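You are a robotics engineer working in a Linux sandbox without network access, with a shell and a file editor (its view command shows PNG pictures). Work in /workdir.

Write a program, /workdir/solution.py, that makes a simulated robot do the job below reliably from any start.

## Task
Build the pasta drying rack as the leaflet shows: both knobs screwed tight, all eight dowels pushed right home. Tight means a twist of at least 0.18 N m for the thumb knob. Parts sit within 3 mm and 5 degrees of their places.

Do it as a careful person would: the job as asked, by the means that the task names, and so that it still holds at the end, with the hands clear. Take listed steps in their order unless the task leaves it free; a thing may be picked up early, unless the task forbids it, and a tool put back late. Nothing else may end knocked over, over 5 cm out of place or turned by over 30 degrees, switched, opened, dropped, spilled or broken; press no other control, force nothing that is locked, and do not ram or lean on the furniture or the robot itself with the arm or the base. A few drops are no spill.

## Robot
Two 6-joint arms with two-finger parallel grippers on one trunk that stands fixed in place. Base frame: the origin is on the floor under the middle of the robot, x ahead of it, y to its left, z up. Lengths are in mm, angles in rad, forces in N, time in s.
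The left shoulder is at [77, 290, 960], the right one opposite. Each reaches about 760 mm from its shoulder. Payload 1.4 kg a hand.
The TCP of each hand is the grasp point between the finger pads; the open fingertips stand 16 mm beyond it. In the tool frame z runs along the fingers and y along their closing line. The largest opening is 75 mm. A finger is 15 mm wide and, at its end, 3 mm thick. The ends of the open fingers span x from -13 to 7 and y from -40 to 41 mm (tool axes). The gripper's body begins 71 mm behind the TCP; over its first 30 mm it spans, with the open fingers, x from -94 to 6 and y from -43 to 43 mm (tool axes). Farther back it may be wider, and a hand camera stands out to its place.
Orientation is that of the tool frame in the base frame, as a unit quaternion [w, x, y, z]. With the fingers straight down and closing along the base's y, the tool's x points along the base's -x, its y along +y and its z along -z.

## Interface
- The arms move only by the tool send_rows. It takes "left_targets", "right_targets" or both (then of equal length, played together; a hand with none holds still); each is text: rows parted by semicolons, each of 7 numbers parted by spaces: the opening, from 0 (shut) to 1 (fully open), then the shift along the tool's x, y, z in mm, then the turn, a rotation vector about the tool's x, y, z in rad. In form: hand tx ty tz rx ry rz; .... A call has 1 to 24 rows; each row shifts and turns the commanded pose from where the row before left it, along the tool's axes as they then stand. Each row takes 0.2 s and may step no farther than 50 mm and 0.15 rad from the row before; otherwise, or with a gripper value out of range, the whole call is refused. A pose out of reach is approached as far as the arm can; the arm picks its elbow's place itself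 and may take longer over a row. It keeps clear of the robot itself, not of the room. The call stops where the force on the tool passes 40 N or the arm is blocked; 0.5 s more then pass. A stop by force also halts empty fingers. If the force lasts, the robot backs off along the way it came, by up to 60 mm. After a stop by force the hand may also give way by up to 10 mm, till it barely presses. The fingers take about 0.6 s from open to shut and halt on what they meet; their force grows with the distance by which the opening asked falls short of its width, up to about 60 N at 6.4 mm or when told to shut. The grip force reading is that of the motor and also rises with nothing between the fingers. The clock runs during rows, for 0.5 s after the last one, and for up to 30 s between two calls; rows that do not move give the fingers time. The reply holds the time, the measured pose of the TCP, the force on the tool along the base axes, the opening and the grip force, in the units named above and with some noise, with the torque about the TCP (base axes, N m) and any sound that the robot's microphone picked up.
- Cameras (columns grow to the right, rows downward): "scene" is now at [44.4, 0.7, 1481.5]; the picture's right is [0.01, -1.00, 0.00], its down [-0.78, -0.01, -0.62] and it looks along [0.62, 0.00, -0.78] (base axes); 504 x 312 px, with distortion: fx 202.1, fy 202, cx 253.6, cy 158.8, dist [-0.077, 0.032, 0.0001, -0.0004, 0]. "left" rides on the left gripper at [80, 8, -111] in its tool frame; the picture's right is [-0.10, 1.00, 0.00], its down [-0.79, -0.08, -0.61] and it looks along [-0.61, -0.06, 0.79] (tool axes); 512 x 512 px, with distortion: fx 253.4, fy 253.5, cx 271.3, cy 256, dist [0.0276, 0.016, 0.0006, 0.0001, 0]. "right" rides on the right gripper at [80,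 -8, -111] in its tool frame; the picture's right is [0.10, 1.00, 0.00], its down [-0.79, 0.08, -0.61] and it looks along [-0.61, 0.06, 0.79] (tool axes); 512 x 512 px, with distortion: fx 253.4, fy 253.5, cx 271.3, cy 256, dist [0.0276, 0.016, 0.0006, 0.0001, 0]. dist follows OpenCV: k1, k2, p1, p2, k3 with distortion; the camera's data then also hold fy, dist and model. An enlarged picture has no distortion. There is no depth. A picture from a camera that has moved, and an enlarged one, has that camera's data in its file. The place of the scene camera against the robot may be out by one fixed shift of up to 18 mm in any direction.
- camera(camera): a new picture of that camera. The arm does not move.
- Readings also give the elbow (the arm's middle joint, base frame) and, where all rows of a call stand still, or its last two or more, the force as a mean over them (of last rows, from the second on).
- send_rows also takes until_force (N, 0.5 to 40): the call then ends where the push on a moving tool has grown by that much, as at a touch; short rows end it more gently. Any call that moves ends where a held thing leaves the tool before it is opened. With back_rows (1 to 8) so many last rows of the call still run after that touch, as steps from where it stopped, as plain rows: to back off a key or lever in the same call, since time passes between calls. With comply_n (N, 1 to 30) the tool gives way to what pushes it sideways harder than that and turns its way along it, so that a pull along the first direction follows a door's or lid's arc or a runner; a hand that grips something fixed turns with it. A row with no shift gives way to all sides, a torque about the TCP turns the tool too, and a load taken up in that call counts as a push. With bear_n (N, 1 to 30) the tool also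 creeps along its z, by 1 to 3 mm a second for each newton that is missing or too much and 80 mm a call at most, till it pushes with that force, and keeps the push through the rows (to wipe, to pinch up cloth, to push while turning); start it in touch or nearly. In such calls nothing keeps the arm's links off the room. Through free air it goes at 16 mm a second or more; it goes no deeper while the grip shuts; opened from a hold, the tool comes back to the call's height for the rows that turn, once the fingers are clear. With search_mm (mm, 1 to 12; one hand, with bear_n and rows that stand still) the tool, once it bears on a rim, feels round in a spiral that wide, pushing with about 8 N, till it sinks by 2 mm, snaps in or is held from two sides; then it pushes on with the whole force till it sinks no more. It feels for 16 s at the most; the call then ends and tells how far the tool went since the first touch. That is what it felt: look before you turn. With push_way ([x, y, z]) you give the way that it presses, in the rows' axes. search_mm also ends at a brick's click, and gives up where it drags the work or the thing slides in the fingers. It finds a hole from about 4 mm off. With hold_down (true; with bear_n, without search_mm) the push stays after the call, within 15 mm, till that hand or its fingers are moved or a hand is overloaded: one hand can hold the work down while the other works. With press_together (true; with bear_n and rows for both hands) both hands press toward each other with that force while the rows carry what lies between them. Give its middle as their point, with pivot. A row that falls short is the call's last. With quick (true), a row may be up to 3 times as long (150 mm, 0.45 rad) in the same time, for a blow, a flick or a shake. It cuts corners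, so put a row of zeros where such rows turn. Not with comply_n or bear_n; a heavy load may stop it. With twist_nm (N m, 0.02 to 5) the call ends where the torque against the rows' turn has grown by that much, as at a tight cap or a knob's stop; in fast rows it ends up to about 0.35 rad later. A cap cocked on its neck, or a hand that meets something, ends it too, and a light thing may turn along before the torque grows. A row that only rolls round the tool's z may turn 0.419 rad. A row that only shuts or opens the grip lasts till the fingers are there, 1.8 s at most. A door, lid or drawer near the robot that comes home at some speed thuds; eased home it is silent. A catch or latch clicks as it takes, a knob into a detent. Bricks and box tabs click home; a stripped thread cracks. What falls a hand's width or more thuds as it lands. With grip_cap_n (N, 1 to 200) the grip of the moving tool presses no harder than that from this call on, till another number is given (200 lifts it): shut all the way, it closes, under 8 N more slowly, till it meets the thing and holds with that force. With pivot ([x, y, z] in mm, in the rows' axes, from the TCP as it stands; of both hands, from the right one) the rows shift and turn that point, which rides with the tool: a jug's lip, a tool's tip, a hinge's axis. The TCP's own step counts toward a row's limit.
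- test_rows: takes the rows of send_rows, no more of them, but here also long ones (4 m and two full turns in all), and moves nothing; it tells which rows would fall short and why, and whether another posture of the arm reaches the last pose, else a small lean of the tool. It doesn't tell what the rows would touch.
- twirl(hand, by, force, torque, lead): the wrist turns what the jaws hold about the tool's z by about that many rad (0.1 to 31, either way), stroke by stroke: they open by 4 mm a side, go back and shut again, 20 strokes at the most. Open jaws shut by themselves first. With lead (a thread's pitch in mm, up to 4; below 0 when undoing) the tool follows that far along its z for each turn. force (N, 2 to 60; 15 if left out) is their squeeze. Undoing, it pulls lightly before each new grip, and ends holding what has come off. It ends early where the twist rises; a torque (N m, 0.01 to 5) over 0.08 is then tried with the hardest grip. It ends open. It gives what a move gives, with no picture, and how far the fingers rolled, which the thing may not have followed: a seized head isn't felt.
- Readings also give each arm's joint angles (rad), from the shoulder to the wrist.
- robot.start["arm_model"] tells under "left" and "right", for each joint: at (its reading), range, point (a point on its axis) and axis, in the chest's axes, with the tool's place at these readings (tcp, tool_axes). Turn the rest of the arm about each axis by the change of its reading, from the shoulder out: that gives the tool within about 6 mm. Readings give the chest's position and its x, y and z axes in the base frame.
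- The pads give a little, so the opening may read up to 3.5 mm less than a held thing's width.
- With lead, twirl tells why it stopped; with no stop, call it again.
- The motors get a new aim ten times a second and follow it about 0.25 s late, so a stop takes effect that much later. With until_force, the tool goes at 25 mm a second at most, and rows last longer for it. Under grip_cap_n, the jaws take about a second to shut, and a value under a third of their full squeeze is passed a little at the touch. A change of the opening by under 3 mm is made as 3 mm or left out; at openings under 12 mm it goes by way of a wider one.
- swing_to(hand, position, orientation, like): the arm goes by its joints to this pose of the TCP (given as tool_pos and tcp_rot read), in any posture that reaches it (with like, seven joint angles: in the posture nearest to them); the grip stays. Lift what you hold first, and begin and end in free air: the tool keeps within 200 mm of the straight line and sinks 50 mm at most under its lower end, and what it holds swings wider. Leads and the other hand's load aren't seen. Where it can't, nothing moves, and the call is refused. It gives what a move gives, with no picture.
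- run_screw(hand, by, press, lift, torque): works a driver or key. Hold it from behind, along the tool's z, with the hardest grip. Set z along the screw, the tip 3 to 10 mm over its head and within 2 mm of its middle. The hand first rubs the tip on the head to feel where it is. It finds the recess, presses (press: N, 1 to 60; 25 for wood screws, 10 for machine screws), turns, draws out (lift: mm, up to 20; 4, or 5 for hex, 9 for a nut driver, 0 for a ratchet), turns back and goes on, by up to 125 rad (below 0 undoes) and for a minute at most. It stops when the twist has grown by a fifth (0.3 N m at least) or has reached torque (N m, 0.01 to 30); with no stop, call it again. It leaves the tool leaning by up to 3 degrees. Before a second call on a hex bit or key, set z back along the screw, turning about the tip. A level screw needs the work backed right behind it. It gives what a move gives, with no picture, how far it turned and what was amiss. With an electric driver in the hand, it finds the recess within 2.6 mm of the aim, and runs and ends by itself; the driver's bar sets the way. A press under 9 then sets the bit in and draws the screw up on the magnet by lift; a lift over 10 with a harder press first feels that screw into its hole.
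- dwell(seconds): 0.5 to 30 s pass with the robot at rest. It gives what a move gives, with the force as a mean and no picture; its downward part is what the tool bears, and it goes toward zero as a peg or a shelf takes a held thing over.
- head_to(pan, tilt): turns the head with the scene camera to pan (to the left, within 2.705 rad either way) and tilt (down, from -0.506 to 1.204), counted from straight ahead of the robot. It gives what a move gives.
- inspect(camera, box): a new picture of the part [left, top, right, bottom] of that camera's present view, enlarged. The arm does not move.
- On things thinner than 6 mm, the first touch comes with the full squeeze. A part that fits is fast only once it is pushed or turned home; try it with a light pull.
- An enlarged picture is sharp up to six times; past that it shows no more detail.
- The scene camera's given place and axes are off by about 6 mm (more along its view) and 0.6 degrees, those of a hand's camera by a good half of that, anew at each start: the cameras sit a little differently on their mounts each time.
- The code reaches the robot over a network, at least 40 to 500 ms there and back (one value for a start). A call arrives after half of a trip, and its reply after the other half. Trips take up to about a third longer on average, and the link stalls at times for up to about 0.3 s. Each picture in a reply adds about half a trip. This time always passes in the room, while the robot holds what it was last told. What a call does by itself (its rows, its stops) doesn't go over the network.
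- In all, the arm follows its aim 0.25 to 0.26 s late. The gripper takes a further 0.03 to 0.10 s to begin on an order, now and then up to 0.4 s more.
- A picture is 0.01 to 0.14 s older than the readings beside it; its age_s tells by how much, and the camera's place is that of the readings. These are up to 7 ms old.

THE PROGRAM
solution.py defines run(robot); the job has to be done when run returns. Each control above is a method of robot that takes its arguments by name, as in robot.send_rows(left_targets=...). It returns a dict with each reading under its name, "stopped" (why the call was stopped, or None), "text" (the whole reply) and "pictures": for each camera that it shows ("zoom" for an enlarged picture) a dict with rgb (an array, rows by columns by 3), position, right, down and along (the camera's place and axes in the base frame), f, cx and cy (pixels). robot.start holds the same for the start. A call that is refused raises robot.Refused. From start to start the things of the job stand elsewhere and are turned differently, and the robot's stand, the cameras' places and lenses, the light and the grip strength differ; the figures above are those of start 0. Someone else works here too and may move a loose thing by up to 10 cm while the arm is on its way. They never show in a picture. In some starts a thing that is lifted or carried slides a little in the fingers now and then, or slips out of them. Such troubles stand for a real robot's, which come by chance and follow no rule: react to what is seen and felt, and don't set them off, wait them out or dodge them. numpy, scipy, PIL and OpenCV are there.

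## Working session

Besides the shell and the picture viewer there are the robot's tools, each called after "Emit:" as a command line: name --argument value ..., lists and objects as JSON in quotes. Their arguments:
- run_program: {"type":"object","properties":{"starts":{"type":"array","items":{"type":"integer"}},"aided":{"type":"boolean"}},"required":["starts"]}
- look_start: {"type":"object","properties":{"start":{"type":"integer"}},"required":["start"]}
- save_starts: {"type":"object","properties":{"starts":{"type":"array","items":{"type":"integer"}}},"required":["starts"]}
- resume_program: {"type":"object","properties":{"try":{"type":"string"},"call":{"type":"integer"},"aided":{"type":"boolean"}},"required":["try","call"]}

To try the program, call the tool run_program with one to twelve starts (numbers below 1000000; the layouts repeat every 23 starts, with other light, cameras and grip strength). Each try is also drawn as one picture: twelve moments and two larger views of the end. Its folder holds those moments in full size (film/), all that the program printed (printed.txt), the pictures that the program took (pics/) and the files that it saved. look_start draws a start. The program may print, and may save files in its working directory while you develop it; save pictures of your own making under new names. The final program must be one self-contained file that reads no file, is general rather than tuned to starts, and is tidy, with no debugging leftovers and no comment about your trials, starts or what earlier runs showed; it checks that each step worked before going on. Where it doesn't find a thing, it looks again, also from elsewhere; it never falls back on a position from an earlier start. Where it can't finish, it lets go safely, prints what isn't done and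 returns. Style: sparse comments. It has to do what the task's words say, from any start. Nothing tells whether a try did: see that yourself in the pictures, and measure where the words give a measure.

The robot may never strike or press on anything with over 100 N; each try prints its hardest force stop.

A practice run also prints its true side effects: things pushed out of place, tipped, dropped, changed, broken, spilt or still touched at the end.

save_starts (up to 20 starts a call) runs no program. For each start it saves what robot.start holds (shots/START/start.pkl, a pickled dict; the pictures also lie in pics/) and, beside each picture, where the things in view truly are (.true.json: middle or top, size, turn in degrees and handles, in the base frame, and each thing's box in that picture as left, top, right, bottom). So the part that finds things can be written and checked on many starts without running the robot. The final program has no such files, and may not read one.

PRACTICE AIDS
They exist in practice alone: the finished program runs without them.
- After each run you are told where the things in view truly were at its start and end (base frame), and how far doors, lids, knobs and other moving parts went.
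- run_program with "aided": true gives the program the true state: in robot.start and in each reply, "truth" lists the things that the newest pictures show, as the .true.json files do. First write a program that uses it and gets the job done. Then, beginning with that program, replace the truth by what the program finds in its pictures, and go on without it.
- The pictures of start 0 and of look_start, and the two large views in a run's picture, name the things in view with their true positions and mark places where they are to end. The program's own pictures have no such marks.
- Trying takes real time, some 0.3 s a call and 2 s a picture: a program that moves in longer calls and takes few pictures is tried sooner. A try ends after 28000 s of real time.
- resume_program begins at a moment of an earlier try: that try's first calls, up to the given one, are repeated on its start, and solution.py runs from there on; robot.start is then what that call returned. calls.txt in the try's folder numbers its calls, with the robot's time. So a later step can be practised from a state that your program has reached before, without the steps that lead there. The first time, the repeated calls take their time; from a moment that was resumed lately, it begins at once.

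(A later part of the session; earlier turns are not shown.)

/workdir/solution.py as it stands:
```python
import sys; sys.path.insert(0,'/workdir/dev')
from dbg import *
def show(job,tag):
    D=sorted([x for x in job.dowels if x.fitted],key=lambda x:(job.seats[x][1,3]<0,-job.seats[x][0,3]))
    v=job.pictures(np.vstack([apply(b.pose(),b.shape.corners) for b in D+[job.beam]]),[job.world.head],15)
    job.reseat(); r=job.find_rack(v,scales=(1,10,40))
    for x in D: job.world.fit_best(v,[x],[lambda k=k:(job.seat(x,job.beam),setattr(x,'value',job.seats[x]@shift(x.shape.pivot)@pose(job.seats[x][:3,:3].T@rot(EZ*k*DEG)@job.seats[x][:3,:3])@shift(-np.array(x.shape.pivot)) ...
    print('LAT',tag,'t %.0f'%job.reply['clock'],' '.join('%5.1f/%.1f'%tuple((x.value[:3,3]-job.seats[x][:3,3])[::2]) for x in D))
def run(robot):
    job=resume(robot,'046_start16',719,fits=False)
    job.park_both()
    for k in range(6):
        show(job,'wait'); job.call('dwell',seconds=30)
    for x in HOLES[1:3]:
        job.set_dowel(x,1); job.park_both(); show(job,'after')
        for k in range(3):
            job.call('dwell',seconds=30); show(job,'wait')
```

View /workdir/pics/m.png

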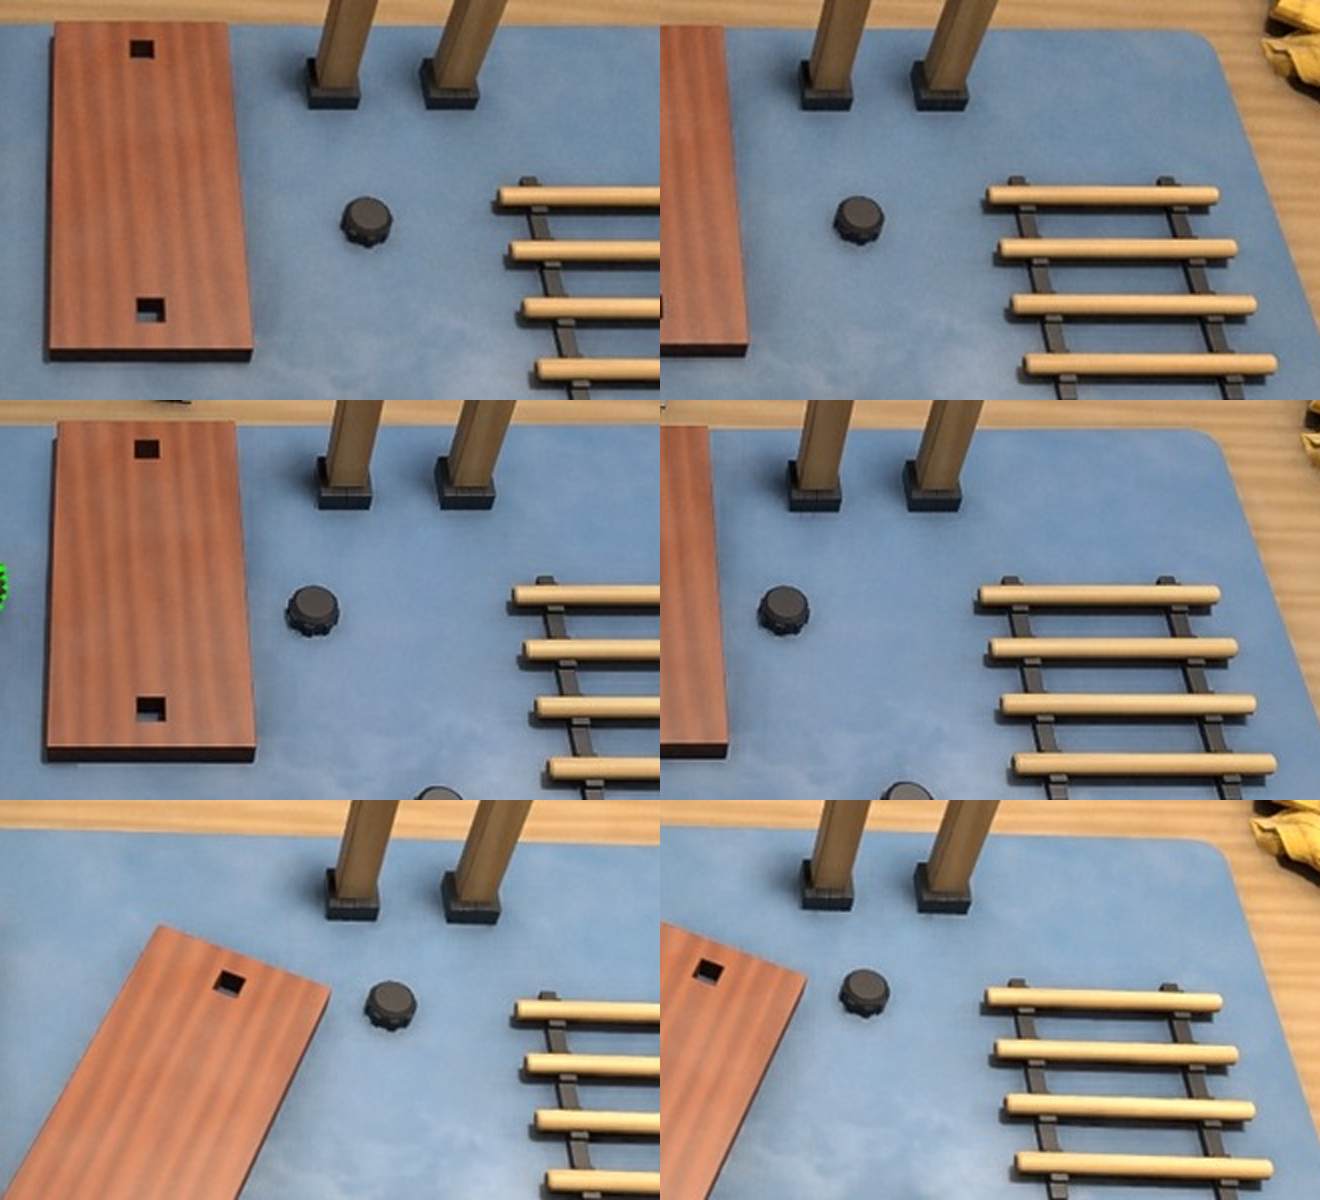

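```bash
cd /workdir; grep -v "F0 out\|  fit" runs/046_start0/log.txt | sed -n '/call 1118/,$p' | grep "STEP\|plan\|sighting\|TROUBLE\|standing\|   at" | cut -c1-150 | head -40; grep -v "F0 out\|  fit" runs/046_start21/log.txt | sed -n '/slipped/,$p' | grep "STEP\|plan\|sighting\|TROUBLE\|standing\|   at" | cut -c1-150 | head -30; ls runs/046_start21/pics | sort -n | tail -12
```

```text
   at press_home:167 < set_dowel:315 < step:88 call 1118
TROUBLE the dowel would not go home
STEP recover [] call 1118 t 1282 real 1389
   sighting dowel 0.78 1 True 0.54 56 [ 592.18 -287.62  766.41]
   sighting dowel 0.69 2 False 0.95 57 [ 516.73 -290.22  758.42]
STEP confirm [] call 1132 t 1296 real 1405
   standing out dowel 1.38 1.0
STEP set_dowel [-21.0, -1] call 1135 t 1303 real 1413
   plan right dowel [ 516.74 -290.22  758.41] 18 1 6 0.03
STEP confirm [] call 1212 t 1375 real 1492
   standing out dowel 0.73 1.0
STEP set_dowel [-63.0, -1] call 1214 t 1375 real 1496
   at bring:37 < set_dowel:311 < step:88 call 1214
TROUBLE no dowel lies where a hand can bring it to its place
STEP recover [] call 1214 t 1375 real 1496
STEP set_dowel [-63.0, -1] call 1219 t 1381 real 1501
   at bring:37 < set_dowel:311 < step:88 call 1219
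TROUBLE no dowel lies where a hand can bring it to its place
STEP recover [] call 1219 t 1381 real 1501
STEP set_dowel [-63.0, -1] call 1222 t 1381 real 1504
   at bring:37 < set_dowel:311 < step:88 call 1222
TROUBLE no dowel lies where a hand can bring it to its place
STEP recover [] call 1222 t 1381 real 1505
STEP set_dowel [-63.0, -1] call 1225 t 1381 real 1508
   at bring:37 < set_dowel:311 < step:88 call 1225
TROUBLE no dowel lies where a hand can bring it to its place
STEP recover [] call 1225 t 1381 real 1508
STEP set_dowel [-63.0, -1] call 1228 t 1381 real 1510
   at bring:37 < set_dowel:311 < step:88 call 1228
TROUBLE no dowel lies where a hand can bring it to its place
STEP recover [] call 1228 t 1381 real 1510
STEP set_dowel [-63.0, -1] call 1231 t 1381 real 1514
   at bring:37 < set_dowel:311 < step:88 call 1231
TROUBLE no dowel lies where a hand can bring it to its place
TROUBLE the post slipped out of the fingers
STEP recover [] call 50 t 97 real 97
   sighting post 0.71 1 True 0.28 100 [532.88 -65.75 754.18]
   sighting post 0.69 4 False 0.79 116 [509.12 -20.42 768.88]
STEP set_post [] call 56 t 103 real 110
   plan right post [ 634.79 -105.69  754.15] 0 0 1 0.11
STEP confirm [] call 128 t 199 real 210
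   standing out post 0.03 1.0
STEP set_post [] call 131 t 200 real 213
   at bring:37 < set_post:165 < step:88 call 131
TROUBLE no post lies where a hand can bring it to its place
STEP recover [] call 131 t 200 real 213
STEP set_post [] call 136 t 208 real 225
   at bring:37 < set_post:165 < step:88 call 136
TROUBLE no post lies where a hand can bring it to its place
STEP recover [] call 136 t 208 real 225
STEP set_post [] call 139 t 208 real 234
   at bring:37 < set_post:165 < step:88 call 139
TROUBLE no post lies where a hand can bring it to its place
STEP recover [] call 139 t 208 real 234
STEP set_post [] call 142 t 208 real 247
   at bring:37 < set_post:165 < step:88 call 142
TROUBLE no post lies where a hand can bring it to its place
STEP recover [] call 142 t 208 real 247
STEP set_post [] call 145 t 208 real 261
   at bring:37 < set_post:165 < step:88 call 145
TROUBLE no post lies where a hand can bring it to its place
STEP recover [] call 145 t 208 real 261
STEP set_post [] call 148 t 208 real 271
   at bring:37 < set_post:165 < step:88 call 148
169_zoom.json
169_zoom.png
170_zoom.json
170_zoom.png
171_zoom.json
171_zoom.png
172_zoom.json
172_zoom.png
173_zoom.json
173_zoom.png
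175_zoom.json
175_zoom.png
```

```bash
cd /workdir; cp dev/driver.txt solution.py; cat solution.py; wc -l src/*.py
```

```text
import sys; sys.path.insert(0,'/workdir/dev')
from dbg import *
def run(robot): whole(robot)
   134 src/a_geometry.py
   237 src/b_shapes.py
    98 src/c_picture.py
   318 src/d_model.py
   199 src/e_fit.py
   110 src/f_find.py
   248 src/g_motion.py
   225 src/h_scene.py
   120 src/i_hand.py
   194 src/j_feed.py
   316 src/k_build.py
    73 src/l_run.py
  2272 total
```

```bash
cd /workdir/src; cat a_*.py b_*.py c_*.py d_*.py
```

```text
import cv2
import numpy as np
from scipy.sparse.csgraph import dijkstra
from scipy.spatial import ConvexHull
from scipy.spatial.distance import cdist
from scipy.spatial.transform import Rotation

EX, EY, EZ = np.eye(3)
DEG = np.pi / 180


def unit(v):
    v = np.asarray(v, float)
    return v / np.maximum(np.linalg.norm(v, axis=-1, keepdims=True), 1e-9)


def skew(v):
    return np.array([[0, -v[2], v[1]], [v[2], 0, -v[0]], [-v[1], v[0], 0]], float)


def rot(v):
    return cv2.Rodrigues(np.asarray(v, float).reshape(3, 1))[0]


def rotvec(R):
    w = np.array([R[2, 1] - R[1, 2], R[0, 2] - R[2, 0], R[1, 0] - R[0, 1]]) / 2
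    s, c = np.linalg.norm(w), (np.trace(R) - 1) / 2
    if s > 1e-6:
        return w * np.arctan2(s, c) / s
    return w if c > 0 else cv2.Rodrigues(R)[0].ravel()


def from_quaternion(q):
    q = unit(q)
    K = skew(q[1:])
    return np.eye(3) + 2 * q[0] * K + 2 * K @ K


def orthonormal(M):
    u, _, vt = np.linalg.svd(np.asarray(M, float))
    return u @ vt


def pose(R=None, p=(0, 0, 0)):
    X = np.eye(4)
    if R is not None:
        X[:3, :3] = R
    X[:3, 3] = p
    return X


def shift(*p):
    return pose(None, p[0] if len(p) == 1 else p)


def flat(p, yaw=0.0):
    return pose(rot(EZ * yaw), p)


def turn_about(point, w):
    R = rot(w)
    return pose(R, point - R @ point)


def inv(X):
    return pose(X[:3, :3].T, -X[:3, :3].T @ X[:3, 3])


def apply(X, P):
    return np.asarray(P, float) @ X[:3, :3].T + X[:3, 3]


def adjoint(X):
    """Maps a twist (shift, turn) in the axes of X to one about the origin of the outer frame."""
    A = np.zeros((6, 6))
    A[:3, :3] = A[3:, 3:] = X[:3, :3]
    A[:3, 3:] = skew(X[:3, 3]) @ X[:3, :3]
    return A


def gap(A, B):
    """Shift and turn that lead from pose A to pose B, in the outer axes."""
    return B[:3, 3] - A[:3, 3], rotvec(B[:3, :3] @ A[:3, :3].T)


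def between(A, B, t):
    d, w = gap(A, B)
    return pose(rot(w * t) @ A[:3, :3], A[:3, 3] + d * t)


def heading(X):
    return np.arctan2(X[1, 0], X[0, 0])


def wrap(angle, period):
    return (angle + period / 2) % period - period / 2


def lean(X):
    return np.arccos(np.clip(X[2, 2], -1, 1))


def tool_axes(yaw, pitch, roll=0.0):
    """Fingers along the heading yaw and pitch below level; at roll 0 they close level, camera beneath."""
    return rot(EZ * yaw) @ rot(EY * (pitch + np.pi / 2)) @ rot(EZ * roll)


def corners(lo, hi):
    return np.array([[x, y, z] for x in (lo[0], hi[0]) for y in (lo[1], hi[1]) for z in (lo[2], hi[2])], float)


def planes_of(points):
    return np.unique(ConvexHull(points).equations.round(5), axis=0)


def box_planes(lo, hi):
    return np.vstack([np.c_[np.eye(3), -np.asarray(hi, float)], np.c_[-np.eye(3), np.asarray(lo, float)]])


def behind(P, eye, planes, grow):
    """Which points the convex solid, grown by so much, hides from the eye."""
    at_p = P @ planes[:, :3].T + planes[:, 3] - grow
    rate = (planes[:, :3] @ eye + planes[:, 3] - grow) - at_p
    t = -at_p / np.where(np.abs(rate) < 1e-9, 1e-9, rate)
    enter = np.where(rate < 0, t, 0).max(1)
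    leave = np.where(rate >= 0, t, 1).min(1)
    return leave > np.maximum(enter, 0)


def box_distance(P, X, lo, hi):
    """Signed distance of points from a box that stands at pose X."""
    p = (P - X[:3, 3]) @ X[:3, :3]
    d = np.maximum(lo - p, p - hi)
    return np.linalg.norm(np.maximum(d, 0), axis=-1) + np.minimum(d.max(-1), 0)
from a_geometry import *

# Sizes of the kit in mm.
BOARD = np.array([320.0, 840.0, 12.0])
FOOT = np.array([250.0, 120.0, 20.0])
BEAM = np.array([240.0, 44.0, 30.0])
POST_SPAN = 100.0
SOCKET, BEVEL = 16.4, 0.7
TENON, POST_TOP, STUD_TOP = 18.0, 188.0, 224.0
HOLES = (63.0, 21.0, -21.0, -63.0)
DOWEL_R, DOWEL_HALF, DOWEL_REST, HOLE_DEPTH, CHAMFER = 6.0, 75.0, 14.0, 20.0, 1.5
KNOB_H, THREAD_TURNS = 17.0, 5.5


class Edges:
    """Collects outline samples: place, direction, way into the surface, the model's own doubt, and the edge's number."""

    def __init__(self, eye, step):
        self.eye, self.step, self.rows = eye, step, []

    def add(self, P, along, inward, doubt):
        row = np.zeros((len(P), 11))
        row[:, :3], row[:, 3:6], row[:, 6:9], row[:, 9:] = P, along, inward, (doubt, len(self.rows))
        self.rows.append(row)

    def points(self, a, b):
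        n = int(np.clip(np.linalg.norm(b - a) / self.step, 2, 400))
        return a + (b - a) * ((np.arange(n) + 0.5) / n)[:, None]

    def line(self, a, b, inward, doubt=0.1):
        a, b = np.asarray(a, float), np.asarray(b, float)
        self.add(self.points(a, b), unit(b - a), inward, doubt)

    def box(self, lo, hi, round_r=0.0, keep=lambda axis, middle: True, doubt=0.1):
        ends, E = np.array([lo, hi], float), np.eye(3)
        for axis in range(3):
            i, j = (axis + 1) % 3, (axis + 2) % 3
            for si in (0, 1):
                for sj in (0, 1):
                    a, b = ends.copy()
                    a[i] = b[i] = ends[si, i]
                    a[j] = b[j] = ends[sj, j]
                    ni, nj = E[i] * (2 * si - 1), E[j] * (2 * sj - 1)
                    sight = self.eye - a
                    sees_i, sees_j = sight @ ni > 0, sight @ nj > 0
                    if not (sees_i or sees_j) or not keep(axis, (a + b) / 2):
                        continue
                    if sees_i and sees_j:
                        out, extra = unit(ni + nj), round_r * 0.4
                    else:
                        out, extra = unit(np.cross(E[axis], sight)), 0.0
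                        out = out * np.sign(out @ (ni + nj))
                    inset = (out - ni - nj) * round_r
                    self.line(a + inset, b + inset, -out if sees_i != sees_j else nj - ni, doubt + extra)

    def ring(self, centre, normal, radius, hole=False, doubt=0.1, far_side=False):
        """The rim of a round face, or of a hole in a face; from behind, a face shows only its near half."""
        centre, normal = np.asarray(centre, float), np.asarray(normal, float)
        facing = (self.eye - centre) @ normal > 0
        if hole and not facing:
            return
        u = unit(np.cross(normal, [0.3, 0.5, 0.8]))
        n = int(np.clip(2 * np.pi * radius / self.step, 12, 120))
        t = np.arange(n)[:, None] * 2 * np.pi / n
        out = u * np.cos(t) + np.cross(normal, u) * np.sin(t)
        if far_side or not facing:
            toward = unit(np.cross(normal, np.cross(self.eye - centre, normal)))
            out = out[out @ toward * (-1 if facing else 1) > 0.25]
        inward = out if hole else -out if facing else -normal
        self.add(centre + out * radius, np.cross(normal, out), inward, doubt)

    def rod(self, a, b, radius, doubt=0.1):
        a, b = np.asarray(a, float), np.asarray(b, float)
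        axis = unit(b - a)
        sight = self.eye - a
        sight = sight - axis * (sight @ axis)
        c = min(radius / max(np.linalg.norm(sight), 1e-6), 1.0)
        for side in (-1, 1):
            out = unit(sight) * c + side * np.cross(axis, unit(sight)) * np.sqrt(1 - c * c)
            self.line(a + out * radius, b + out * radius, -out, doubt)


class Shape:
    """Boxes serve for clearance, solids for hiding, outline() for fitting to pictures.

    A part goes to its seat along way; its tips meet their counterparts when it is depth short of home.
    There it keeps some play (mm and degrees) about its pivot.
    """
    colour, boxes, solids, exposed, weight, middle = None, (), (), False, 0.0, (0, 0, 0)
    width, opening, way, depth, push, tips = 0.0, 0.0, -EZ, 0.0, 3.5, [(0, 0, 0)]
    pivot, play = (0, 0, 0), ((0.1, 0.1, 0.3), (0.3, 0.3, 0))

    def __init__(self):
        self.boxes = [(np.array(lo, float), np.array(hi, float)) for lo, hi in self.boxes]
        self.solids = self.solids or [box_planes(lo, hi) for lo, hi in self.boxes]
        self.corners = np.vstack([corners(lo, hi) for lo, hi in self.boxes])

    def outline(self, e):
        pass

    def centre_line(self, near):
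        """Points of it that end midway between the pads when it is gripped near there."""
        return [near * EX + EX * along for along in (-5, 5)]

    def balls(self):
        found = []
        for lo, hi in self.boxes:
            cell = np.clip(np.min(hi - lo), 8, 16)
            count = np.ceil((hi - lo) / cell - 0.01).astype(int)
            size = (hi - lo) / count
            grid = np.stack(np.meshgrid(*map(np.arange, count), indexing="ij"), -1).reshape(-1, 3)
            found.append(np.c_[lo + (grid + 0.5) * size, np.full(len(grid), size.max() * 0.55)])
        return np.vstack(found)


def prism(axis, start, end, radius):
    t = np.arange(12) * np.pi / 6
    planes = np.zeros((14, 4))
    planes[:12, (axis + 1) % 3], planes[:12, (axis + 2) % 3], planes[:12, 3] = np.cos(t), np.sin(t), -radius * 0.96
    planes[12:, axis], planes[12:, 3] = (1, -1), (-end, start)
    return planes


class Board(Shape):
    """Origin in the middle of its top; x points away from the robot."""
    colour = "blue"
    boxes = [(-BOARD * [0.5, 0.5, 1], BOARD * [0.5, 0.5, 0])]

    def outline(self, e):
        for s in (-1, 1):
            x, y = s * BOARD[0] / 2, s * BOARD[1] / 2
            e.line([x, 40 - BOARD[1] / 2, 0], [x, BOARD[1] / 2 - 40, 0], -s * EX, 0.8)
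            e.line([40 - BOARD[0] / 2, y, 0], [BOARD[0] / 2 - 40, y, 0], -s * EY, 0.8)


class Foot(Shape):
    """Origin in its middle; x runs along it."""
    colour = "red"
    boxes = [(-FOOT / 2, FOOT / 2)]

    def outline(self, e):
        e.box(-FOOT / 2, FOOT / 2)
        if e.eye[2] > FOOT[2] / 2:
            for x in (-POST_SPAN, POST_SPAN):
                for out in (EX, -EX, EY, -EY):
                    middle = np.array([x, 0, FOOT[2] / 2]) + out * (SOCKET / 2 + BEVEL)
                    sight = e.eye - middle
                    if sight @ (EZ - out) > 0:
                        middle = middle + (sight / sight[2] - out - EZ) * BEVEL
                    half = np.cross(EZ, out) * SOCKET * 0.42
                    e.line(middle - half, middle + half, out, 0.2)


class Beam(Shape):
    """Origin in its middle; x runs along it, z along the studs' holes."""
    colour, weight, width, opening = "red", 1.8, BEAM[1], 62.0
    depth, tips = STUD_TOP - POST_TOP, [(x, 0, -BEAM[2] / 2) for x in (-POST_SPAN, POST_SPAN)]
    pivot, play = (0, 0, TENON - POST_TOP - BEAM[2] / 2), ((0.3, 0.3, 0.15), (0.25, 0.05, 0.3))
    boxes = [(-BEAM / 2, BEAM / 2)]

    def outline(self, e):
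        e.box(-BEAM / 2, BEAM / 2)
        for s in (-1, 1):
            for x in HOLES:
                e.ring([x, s * BEAM[1] / 2, 0], s * EY, 7.0, hole=True, doubt=0.45)
            for x in (-POST_SPAN, POST_SPAN):
                e.ring([x, 0, s * BEAM[2] / 2], s * EZ, 3.3, hole=True)


class Post(Shape):
    """Origin at the tenon's end; z runs up to the stud."""
    colour, weight, middle, width, opening, depth = "wood", 0.7, (0, 0, 105), 24.0, 50.0, TENON
    pivot, play = (0, 0, TENON), ((0.2, 0.2, 0.1), (0.15, 0.15, 0.8))
    boxes = [((-8, -8, 0), (8, 8, TENON)), ((-12, -12, TENON), (12, 12, POST_TOP)),
             ((-3, -3, POST_TOP), (3, 3, STUD_TOP))]
    solids = [box_planes((-7.6, -7.6, 0.3), (7.6, 7.6, TENON)),
              box_planes((-11.4, -11.4, TENON + 0.6), (11.4, 11.4, POST_TOP - 0.6)), prism(2, POST_TOP, STUD_TOP - 1, 2.6)]

    def centre_line(self, near):
        return [near * EZ + EZ * along for along in (-5, 5)]

    def outline(self, e):
        e.box(*self.boxes[0], 0.8, lambda axis, middle: middle[2] < TENON - 1)
        e.box(*self.boxes[1], 1.5)
        e.rod(EZ * (POST_TOP + 2), EZ * (STUD_TOP - 1.5), 2.8, 0.25)


class Dowel(Shape):
    """Origin in its middle; x runs along it."""
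    colour, weight, width, opening = "wood", 0.1, 2 * DOWEL_R, 30.0
    way, depth, push, tips = EX, HOLE_DEPTH, 0.5, [(DOWEL_HALF, 0, 0)]
    pivot, play = (DOWEL_HALF - HOLE_DEPTH / 2, 0, 0), ((0.3, 0.2, 0.2), (0, 1.8, 1.8))
    boxes = [((-DOWEL_HALF, -DOWEL_R, -DOWEL_R), (DOWEL_HALF, DOWEL_R, DOWEL_R))]
    solids = [prism(0, CHAMFER - DOWEL_HALF, DOWEL_HALF - CHAMFER, DOWEL_R - 0.2)]

    def outline(self, e):
        e.rod(EX * (2 - DOWEL_HALF), EX * (DOWEL_HALF - 2), DOWEL_R)
        for s in (-1, 1):
            facing = unit(e.eye - s * EX * DOWEL_HALF)[0] * s
            back = CHAMFER * (abs(facing) > 0.7)
            e.ring(s * EX * (DOWEL_HALF - back), s * EX, DOWEL_R - CHAMFER + back, doubt=0.15, far_side=facing > 0)


class Knob(Shape):
    """Origin in the middle of its underside."""
    colour, weight, middle, width, opening = "dark", 0.1, (0, 0, 8), 31.0, 50.0
    boxes = [((-15, -15, 0), (15, 15, KNOB_H))]
    solids = [prism(2, 0.3, 13, 14.3), prism(2, 13, KNOB_H - 0.3, 11.4)]

    def centre_line(self, near):
        return [EZ * 2, EZ * 12]

    def outline(self, e):
        e.ring(EZ * KNOB_H, EZ, 11.6, doubt=0.3)
        e.ring(EZ * 13.5, EZ, 14.6, doubt=0.4)
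        e.ring(EZ * 0, -EZ, 15.2, doubt=0.6)
        e.rod(EZ * 1, EZ * 12, 15.4, 0.6)


class Fingers(Shape):
    """The open fingers as their own camera sees them, in the tool frame."""
    colour, exposed = "dark", True
    boxes = [((-30, -40, -40), (6, 40, 16))]

    def outline(self, e):
        for s in (-1, 1):
            for a, b, inward in (((8.55, 39.3, 8.7), (8.55, 41.9, -6), -s * EY), ((8.55, 43.5, -15), (8.55, 53.85, -40), -s * EY),
                                 ((-10.4, 37.13, 7), (-32.9, 37.13, -26), EX)):
                e.line(np.multiply(a, (1, s, 1)), np.multiply(b, (1, s, 1)), inward, 0.05)


class Holder(Shape):
    boxes = [((-16.5, -16.5, 0), (16.5, 16.5, 16))]


class Rest(Shape):
    boxes = [((-57, -22, 0), (-47, 22, 12)), ((47, -22, 0), (57, 22, 12))]
from b_shapes import *

BOARD_HUE = np.array([-0.19, 0.18])


def soft(x):
    return 1 / (1 + np.exp(-np.clip(x, -20, 20)))


def hues(rgb, cast=(0.0, 0.0)):
    log = np.log(rgb + 5)
    return log[..., 0] - log[..., 1] - cast[0], log[..., 2] - log[..., 1] - cast[1]


def likeness(rgb, colour, cast):
    """How well pixels suit a material, from 0 to 1."""
    u, v = hues(rgb, cast)
    if colour == "blue":
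        return soft((v - u - 0.16) / 0.04)
    if colour == "red":
        return soft((u - 0.17) / 0.04) * soft((u + 0.9 * v - 0.03) / 0.03)
    if colour == "wood":
        return soft((u - v - 0.33) / 0.05) * soft((0.04 - u - 0.9 * v) / 0.03)
    if colour == "grey":
        return soft((0.2 - u + v) / 0.04) * soft((0.16 + u - v) / 0.04)
    return soft((105 - rgb.max(-1)) / 9) * soft((0.42 - u + v) / 0.05) * soft((0.36 + u - v) / 0.05)


def colour_cast(rgb):
    """The camera's cast, judged from the largest bluish patch, which is the board."""
    smooth = cv2.blur(rgb, (3, 3))
    u, v = hues(smooth)
    mask = (v - u > 0.09) & (smooth[..., 1] > 70) & (smooth.max(-1) < 250)
    count, labels, stats, _ = cv2.connectedComponentsWithStats(mask.astype(np.uint8), connectivity=4)
    if count < 2 or stats[1:, 4].max() < 1500:
        return None
    mask = labels == 1 + stats[1:, 4].argmax()
< truncated lines 409-494 >
...pshot(self):
        return self.P.copy(), [(owner.value.copy(), owner.parent) for owner in self.owners]

    def restore(self, snapshot):
        self.P = snapshot[0].copy()
        for owner, (value, parent) in zip(self.owners, snapshot[1]):
            owner.value, owner.parent = value.copy(), parent
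        self.version += 1

    def root(self):
        scale = np.sqrt(np.diag(self.P) + 1e-14)
        w, V = np.linalg.eigh(self.P / np.outer(scale, scale))
        return scale[:, None] * V * np.sqrt(np.maximum(w, 0))

    def measure(self, H, residual, sigma):
        H = np.atleast_2d(H)
        gain = self.P @ H.T @ np.linalg.inv(H @ self.P @ H.T + np.eye(len(H)) * sigma ** 2)
        self.correct(gain @ np.atleast_1d(residual))
        self.P -= gain @ H @ self.P
        self.P = (self.P + self.P.T) / 2


def spread(shifts, degrees):
    return np.r_[np.broadcast_to(shifts, 3), np.broadcast_to(degrees, 3) * DEG]


class Body:
    """A rigid thing whose pose is held relative to what carries it."""

    def __init__(self, filt, parent, local, sigmas, shape=None, name=""):
        self.filter, self.parent, self.value, self.shape, self.name = filt, parent, local.copy(), shape, name
        self.index = filt.add(self, sigmas)
        self.cast, self.known, self.fitted = np.zeros(2), True, False

    def correct(self, d):
        self.value = self.value @ pose(rot(d[3:]), d[:3])

    def pose(self):
        return self.value if self.parent is None else self.parent.pose() @ self.value

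    def point(self, *p):
        return apply(self.pose(), p or (0, 0, 0))

    def jacobian(self):
        J = np.zeros((6, len(self.filter.P))) if self.parent is None else self.parent.jacobian()
        J[:, self.index] += adjoint(self.pose())
        return J

    def carried_by(self, other):
        return other in (self, self.parent) or (isinstance(self.parent, Body) and self.parent.carried_by(other))

    def is_known(self):
        return self.known and (not isinstance(self.parent, Body) or self.parent.is_known())

    def relabel(self, symmetry):
        """Turns its own axes by one of its symmetries."""
        A, P = adjoint(inv(symmetry)), self.filter.P
        P[self.index, :] = A @ P[self.index, :]
        P[:, self.index] = P[:, self.index] @ A.T
        self.value = self.value @ symmetry

    def attach(self, parent):
        X, P = self.pose(), self.filter.P
        rows = adjoint(inv(X)) @ (self.jacobian() - parent.jacobian())
        P[self.index, :] = rows @ P
        P[:, self.index] = P @ rows.T
        self.parent, self.value = parent, inv(parent.pose()) @ X

    def place(self, parent, local, sigmas):
        """Forgets what was known of its pose."""
        P = self.filter.P
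        P[self.index, :] = P[:, self.index] = 0
        P[self.index, self.index] = np.diag(np.square(sigmas))
        self.parent, self.value, self.known = parent, local.copy(), True

    def loosen(self, sigmas, frame=None):
        """Admits that it may have moved; sigmas count in its own axes or in those of a pose in the base frame."""
        A = np.eye(6) if frame is None else adjoint(inv(self.pose()) @ frame)
        self.filter.P[self.index, self.index] += A @ np.diag(np.square(sigmas)) @ A.T

    def pin(self, point, way, level, sigma):
        """Tells the filter where one of its points lies along a direction of what carries it."""
        local_way = self.value[:3, :3].T @ way
        H = np.zeros(len(self.filter.P))
        H[self.index] = np.r_[local_way, np.cross(point, local_way)]
        self.filter.measure(H, level - apply(self.value, point) @ way, sigma)

    def rows_against(self, other, point):
        """How one of its points moves relative to another body with the filter's errors, in the base axes."""
        J = self.jacobian() - other.jacobian()
        return J[:3] - skew(self.point(*point)) @ J[3:]


FINGER = [
    [(6, 0, 16), (-7, 0, 16), (6, 2.5, 16), (-7, 2.5, 16), (6, 0, -7), (-29, 0, -7), (6, 7.5, -7), (-24, 7.5, -7)],
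    [(6, 0, -7), (-29, 0, -7), (6, 7.5, -7), (-24, 7.5, -7), (7, 0, -52), (-62, 0, -52), (7, 23.5, -52), (-55, 23.5, -52)],
    corners((-94, 0, -68), (8, 23.5, -48)),
]
FINGER_BALLS = np.array([
    (3.5, 1.4, 13.5, 2.4), (-4.5, 1.4, 13.5, 2.4), (3, 2, 7, 3), (-3, 2, 7, 3), (-11, 2, 7, 3), (2, 3, -1, 3.8), (-8, 3, -1, 3.8),
    (-18, 3, -1, 3.8), (1, 4.5, -10, 5), (-12, 4.5, -10, 5), (-25, 4.5, -10, 5), (-1, 7, -22, 7.5), (-16, 7, -22, 7.5),
    (-31, 7, -22, 7.5), (-3, 10, -38, 10.5), (-24, 10, -38, 10.5), (-45, 10, -38, 10.5), (-5, 12, -56, 13),
    (-30, 12, -56, 13), (-56, 12, -56, 13), (-82, 12, -58, 13)])
PALM = ((-94, -46, -101), (9, 46, -58))
HAND_BALLS = np.array(
    [(x, y, z, 17) for x in (-80, -56, -30, -6) for y in (-31, -10, 10, 31) for z in (-73, -88)]
    + [(-44, 0, z, 37) for z in (-115, -140, -166)] + [(x, 0, -119, 12) for x in (0, 15, 30, 45, 60)] + [(86, 0, -119, 26)], float)
MASSES = (1.4, 1.0, 0.45, 0.4, 0.75)
STIFFNESS = np.array([80, 80, 80, 10, 10, 10.0])
FRICTION = 0.6 * DEG


class Arm:
    """Kinematics of one arm, with its joint offsets, sag, base play and a little unexplained wander."""
    WANDER = np.array([0.07, 0.05, 0.05, 0.09, 0.14, 0.2]) * DEG

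    def __init__(self, filt, start, side):
        self.filter, self.side, self.sign = filt, side, 1 if side == "right" else -1
        self.parent = self.held = None
        model = start["arm_model"][side]
        chest = pose(orthonormal(np.array(start["chest axes"]).T), start["chest position"])
        self.at, self.range = np.array(model["at"])[JOINTS], np.array(model["range"])[JOINTS]
        self.points = apply(chest, np.array(model["point"])[JOINTS])
        self.axes = unit(np.array(model["axis"])[JOINTS] @ chest[:3, :3].T)
        self.tool = chest @ pose(orthonormal(np.array(model["tool_axes"]).T), model["tcp"])
        self.value = np.r_[np.zeros(11), 0.04 * DEG, 0.3 * DEG, 0.12 * DEG, np.zeros(6)]
        self.index = filt.add(self, np.r_[5, 5, 5, np.array([0.8, 0.8, 1, 1.5, 1.5, 2, 2, 2, 0.04, 0.3, 0.05]) * DEG, self.WANDER])
        self.measure_links()
        self.q, self.slack, self.width, self.read_pose, self.cached = self.at.copy(), 0.0, FULL_OPEN, self.tool, None
        self.read(start)
        self.aim, self.opening, self.in_step = self.read_pose, min(self.width / FULL_OPEN, 1.0), False
        self.mount = inv(self.tool) @ camera_pose(start["pictures"][side])
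        self.camera = Body(filt, self, self.mount, spread((2.1, 2.1, 3.7), 0.25), name=side)
        self.fingers = Body(filt, self, np.eye(4), spread(0.25, 0), Fingers(), "fingers")
        self.finger_solids = [(s, planes_of(np.array(piece, float) * [1, s, 1])) for piece in FINGER for s in (-1, 1)]

    def stand(self):
        """How far the whole arm is truly shifted and tilted from where its readings put it."""
        return shift(self.value[:3]) @ turn_about(self.points[0], np.r_[self.value[3:5], 0])

    def frames(self, Q):
        """Displacement of each link from its place at the start, for rows of joint angles."""
        Q = np.atleast_2d(Q) - self.at
        G, out = self.stand(), np.empty((len(Q), 6, 4, 4))
        for j in range(6):
            K, t = skew(self.axes[j]), Q[:, j, None, None]
            step = np.zeros((len(Q), 4, 4))
            step[:, :3, :3] = np.eye(3) + np.sin(t) * K + (1 - np.cos(t)) * (K @ K)
            step[:, :3, 3], step[:, 3, 3] = self.points[j] - step[:, :3, :3] @ self.points[j], 1
            out[:, j] = G = G @ step
        return out

    def fk(self, q):
        return self.frames(q)[0, 5] @ self.tool

    def as_read(self, q):
        """The pose that the robot reckons for these joint angles."""
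        return inv(self.stand()) @ self.fk(q)

    def motors_for(self, read_pose):
        return self.ik(self.stand() @ read_pose)[0]

    def joints(self, q):
        G = self.frames(q)[0]
        return np.einsum("jab,jb->ja", G[:, :3, :3], self.points) + G[:, :3, 3], np.einsum("jab,jb->ja", G[:, :3, :3], self.axes)

    def measure_links(self):
        zero = np.array([0, 0, np.pi / 2, 0, np.pi / 2, 0])
        P, A = self.joints(zero)
        X, G = self.fk(zero), self.frames(zero)[0]
        self.base = flat(P[0] * [1, 1, 0], np.arctan2(-A[1][0], A[1][1]))
        wrist = P[5] + A[5] * ((P[4] - P[5]) @ A[5])
        self.wrist_in_tool, self.zero_axes = apply(inv(X), wrist), self.base[:3, :3].T @ X[:3, :3]
        self.shoulder, elbow, bend, tip = apply(inv(self.base), [P[1], P[2], P[3], wrist])[:, ::2]
        self.links = [np.linalg.norm(elbow - self.shoulder), np.linalg.norm(bend - elbow), np.linalg.norm(tip - bend)]
        self.crank = np.arctan2(*(bend - elbow)[::-1])
        runs = [(1, P[1], P[2], 48, 6), (2, P[2] + EZ * 45, P[3], 44, 6), (3, P[3], P[4], 38, 2)]
        self.link_balls = [(j, apply(inv(G[j]), np.linspace(a, b, n)), r) for j, a, b, r, n in runs]
        self.link_solids = [(1, inv(G[1]), box_planes(P[1] - 48, P[2] + 48)), (2, inv(G[2]), box_planes(P[2] - 45, P[3] + 42)),
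                            (3, inv(G[3]), box_planes(P[3] - 36, P[4] + 36))]

    def ik(self, X):
        """Joint angles for tool poses (elbow up), and the least margin to a limit in rad; below 0 if out of reach."""
        X = inv(self.stand() @ self.base) @ np.asarray(X)
        R = X[..., :3, :3]
        W = R @ self.wrist_in_tool + X[..., :3, 3]
        yaw = np.arctan2(W[..., 1], W[..., 0])
        M = R @ self.zero_axes.T
        c, s = np.cos(yaw)[..., None], np.sin(yaw)[..., None]
        ahead, across = c * M[..., 0, :] + s * M[..., 1, :], c * M[..., 1, :] - s * M[..., 0, :]
        dip = np.arctan2(-M[..., 2, 0], ahead[..., 0])
        x = np.hypot(W[..., 0], W[..., 1]) - self.links[2] * np.cos(dip) - self.shoulder[0]
        z = W[..., 2] + self.links[2] * np.sin(dip) - self.shoulder[1]
        a, b = self.links[:2]
        cosine = (x * x + z * z - a * a - b * b) / (2 * a * b)
        bend = np.arccos(np.clip(cosine, -1, 1))
        upper = np.arctan2(x, z) - np.arctan2(b * np.sin(bend), a + b * np.cos(bend))
        elbow = bend + self.crank
        Q = np.stack([self.sign * yaw, upper, elbow, dip + np.pi / 2 - upper - elbow,
                      np.pi / 2 - self.sign * np.arcsin(np.clip(across[..., 0], -1, 1)),
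                      self.sign * np.arctan2(-across[..., 2], across[..., 1])], -1)
        room = np.minimum(Q - self.range[:, 0], self.range[:, 1] - Q)
        room[..., 4] -= 0.1
        return Q, np.minimum(room.min(-1), np.where(cosine < 1, (bend - 0.3) / 2, 0.85 - cosine))

    def torques(self, q, force, point):
        P, A = self.joints(q)
        return (A * np.cross(point - P, force)).sum(1) / 1000

    def error_terms(self, q, load=0.0):
        """The joints' errors are this matrix times the arm's parameters."""
        P, A = self.joints(q)
        centres = np.vstack([(P[1:5] + P[2:6]) / 2, apply(self.fk(q), (-30, 0, -100))])
        torque = np.array([sum(-0.00981 * MASSES[k] * A[j] @ np.cross(centres[k] - P[j], EZ) for k in range(max(j - 1, 0), 5))
                           for j in range(6)]) + load
        big = np.arange(6) < 3
        return np.c_[np.eye(6), (torque - [0, 8, 6, 0, 0, 0]) * big, torque * ~big, np.eye(6)[0] * self.slack, np.eye(6)]

    def errors(self, q, load=0.0):
        return self.error_terms(q, load) @ self.value[5:]

    def load(self):
        """The torques that the surroundings put on the joints, judged from how far these trail their aim."""
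        lag = self.lag()
        return -STIFFNESS * (lag - np.clip(lag, -FRICTION, FRICTION))

    def lag(self):
        return self.motors_for(self.aim) - self.motors_for(self.read_pose)

    def read(self, reply):
        self.width = reply[self.side + "_grip_width"]
        self.moved_to(np.array(reply[self.side + "_joint angles"])[JOINTS],
                      pose(from_quaternion(reply[self.side + "_tcp_rot"]), reply[self.side + "_tool_pos"]))

    def read_camera(self, picture):
        X = camera_pose(picture) @ inv(self.mount)
        self.moved_to(self.q + self.motors_for(X) - self.motors_for(self.read_pose), X)

    def moved_to(self, q, read_pose):
        self.slack = np.clip(self.slack - (q[0] - self.q[0]) / (0.2 * DEG) * (abs(q[0] - self.q[0]) > 0.0015), -1, 1)
        moved = np.abs(q - self.q).max()
        if moved > 0.0025:
            self.wander(np.exp(-0.008 - moved / 0.25))
        self.q, self.read_pose, self.cached = q, read_pose, None

    def wander(self, keep, scale=1.0):
        P, part = self.filter.P, slice(self.index.stop - 6, self.index.stop)
        P[part, :] *= keep
        P[:, part] *= keep
        P[part, part] += np.diag((self.WANDER * scale) ** 2 * (1 - keep ** 2))
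        self.value[-6:] *= keep
        self.cached = None

    def correct(self, d):
        self.value = self.value + d

    def state(self):
        if self.cached is None:
            self.cached = {"terms": self.error_terms(self.q, self.load()), "rest": inv(self.as_read(self.q)) @ self.read_pose, "version": None}
        if self.cached["version"] != self.filter.version:
            q = self.q + self.cached["terms"] @ self.value[5:]
            self.cached.update(version=self.filter.version, q=q, pose=self.fk(q) @ self.cached["rest"], joints=self.joints(q))
        return self.cached

    def pose(self):
        return self.state()["pose"]

    def true_q(self):
        return self.state()["q"]

    def jacobian(self):
        P, A = self.state()["joints"]
        J = np.zeros((6, len(self.filter.P)))
        J[:, self.index] = np.c_[adjoint(shift(P[0]))[:, :5], np.vstack([np.cross(P, A).T, A.T]) @ self.state()["terms"]]
        return J

    def solids(self):
        """Convex pieces as (pose, planes, doubt in mm)."""
        X, G = self.pose(), self.frames(self.true_q())[0]
        half = self.width / 2 if self.held is None else self.held.shape.width / 2 + 1.2
        found = [(X @ shift(0, s * half, 0), planes, 1.5) for s, planes in self.finger_solids]
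        found += [(X, box_planes(*PALM), 2), (X @ shift(-44, 0, 0), prism(2, -200, -100, 36), 2)]
        camera = [(X @ shift(0, -4 * self.sign, 0), box_planes((-15, -8, -128), (75, 8, -108)), 0),
                  (self.camera.pose(), box_planes((-14, -14, -27), (14, 14, 1)), 0)]
        return found, camera + [(G[j] @ rest, planes, 3) for j, rest, planes in self.link_solids]

    def balls(self, Q, width, load=None):
        """Centres (postures, balls, 3) and radii of balls that cover the arm, the hand and its load."""
        G = self.frames(Q)
        fingers = FINGER_BALLS + [0, width / 2, 0, 0]
        hand = np.vstack([HAND_BALLS, fingers, fingers * [1, -1, 1, 1]] + ([] if load is None else [load]))
        groups = self.link_balls + [(5, apply(self.tool, hand[:, :3]), hand[:, 3])]
        centres = [points @ G[:, j, :3, :3].transpose(0, 2, 1) + G[:, j, None, :3, 3] for j, points, _ in groups]
        return np.concatenate(centres, 1), np.concatenate([np.broadcast_to(r, len(points)) for _, points, r in groups])
```

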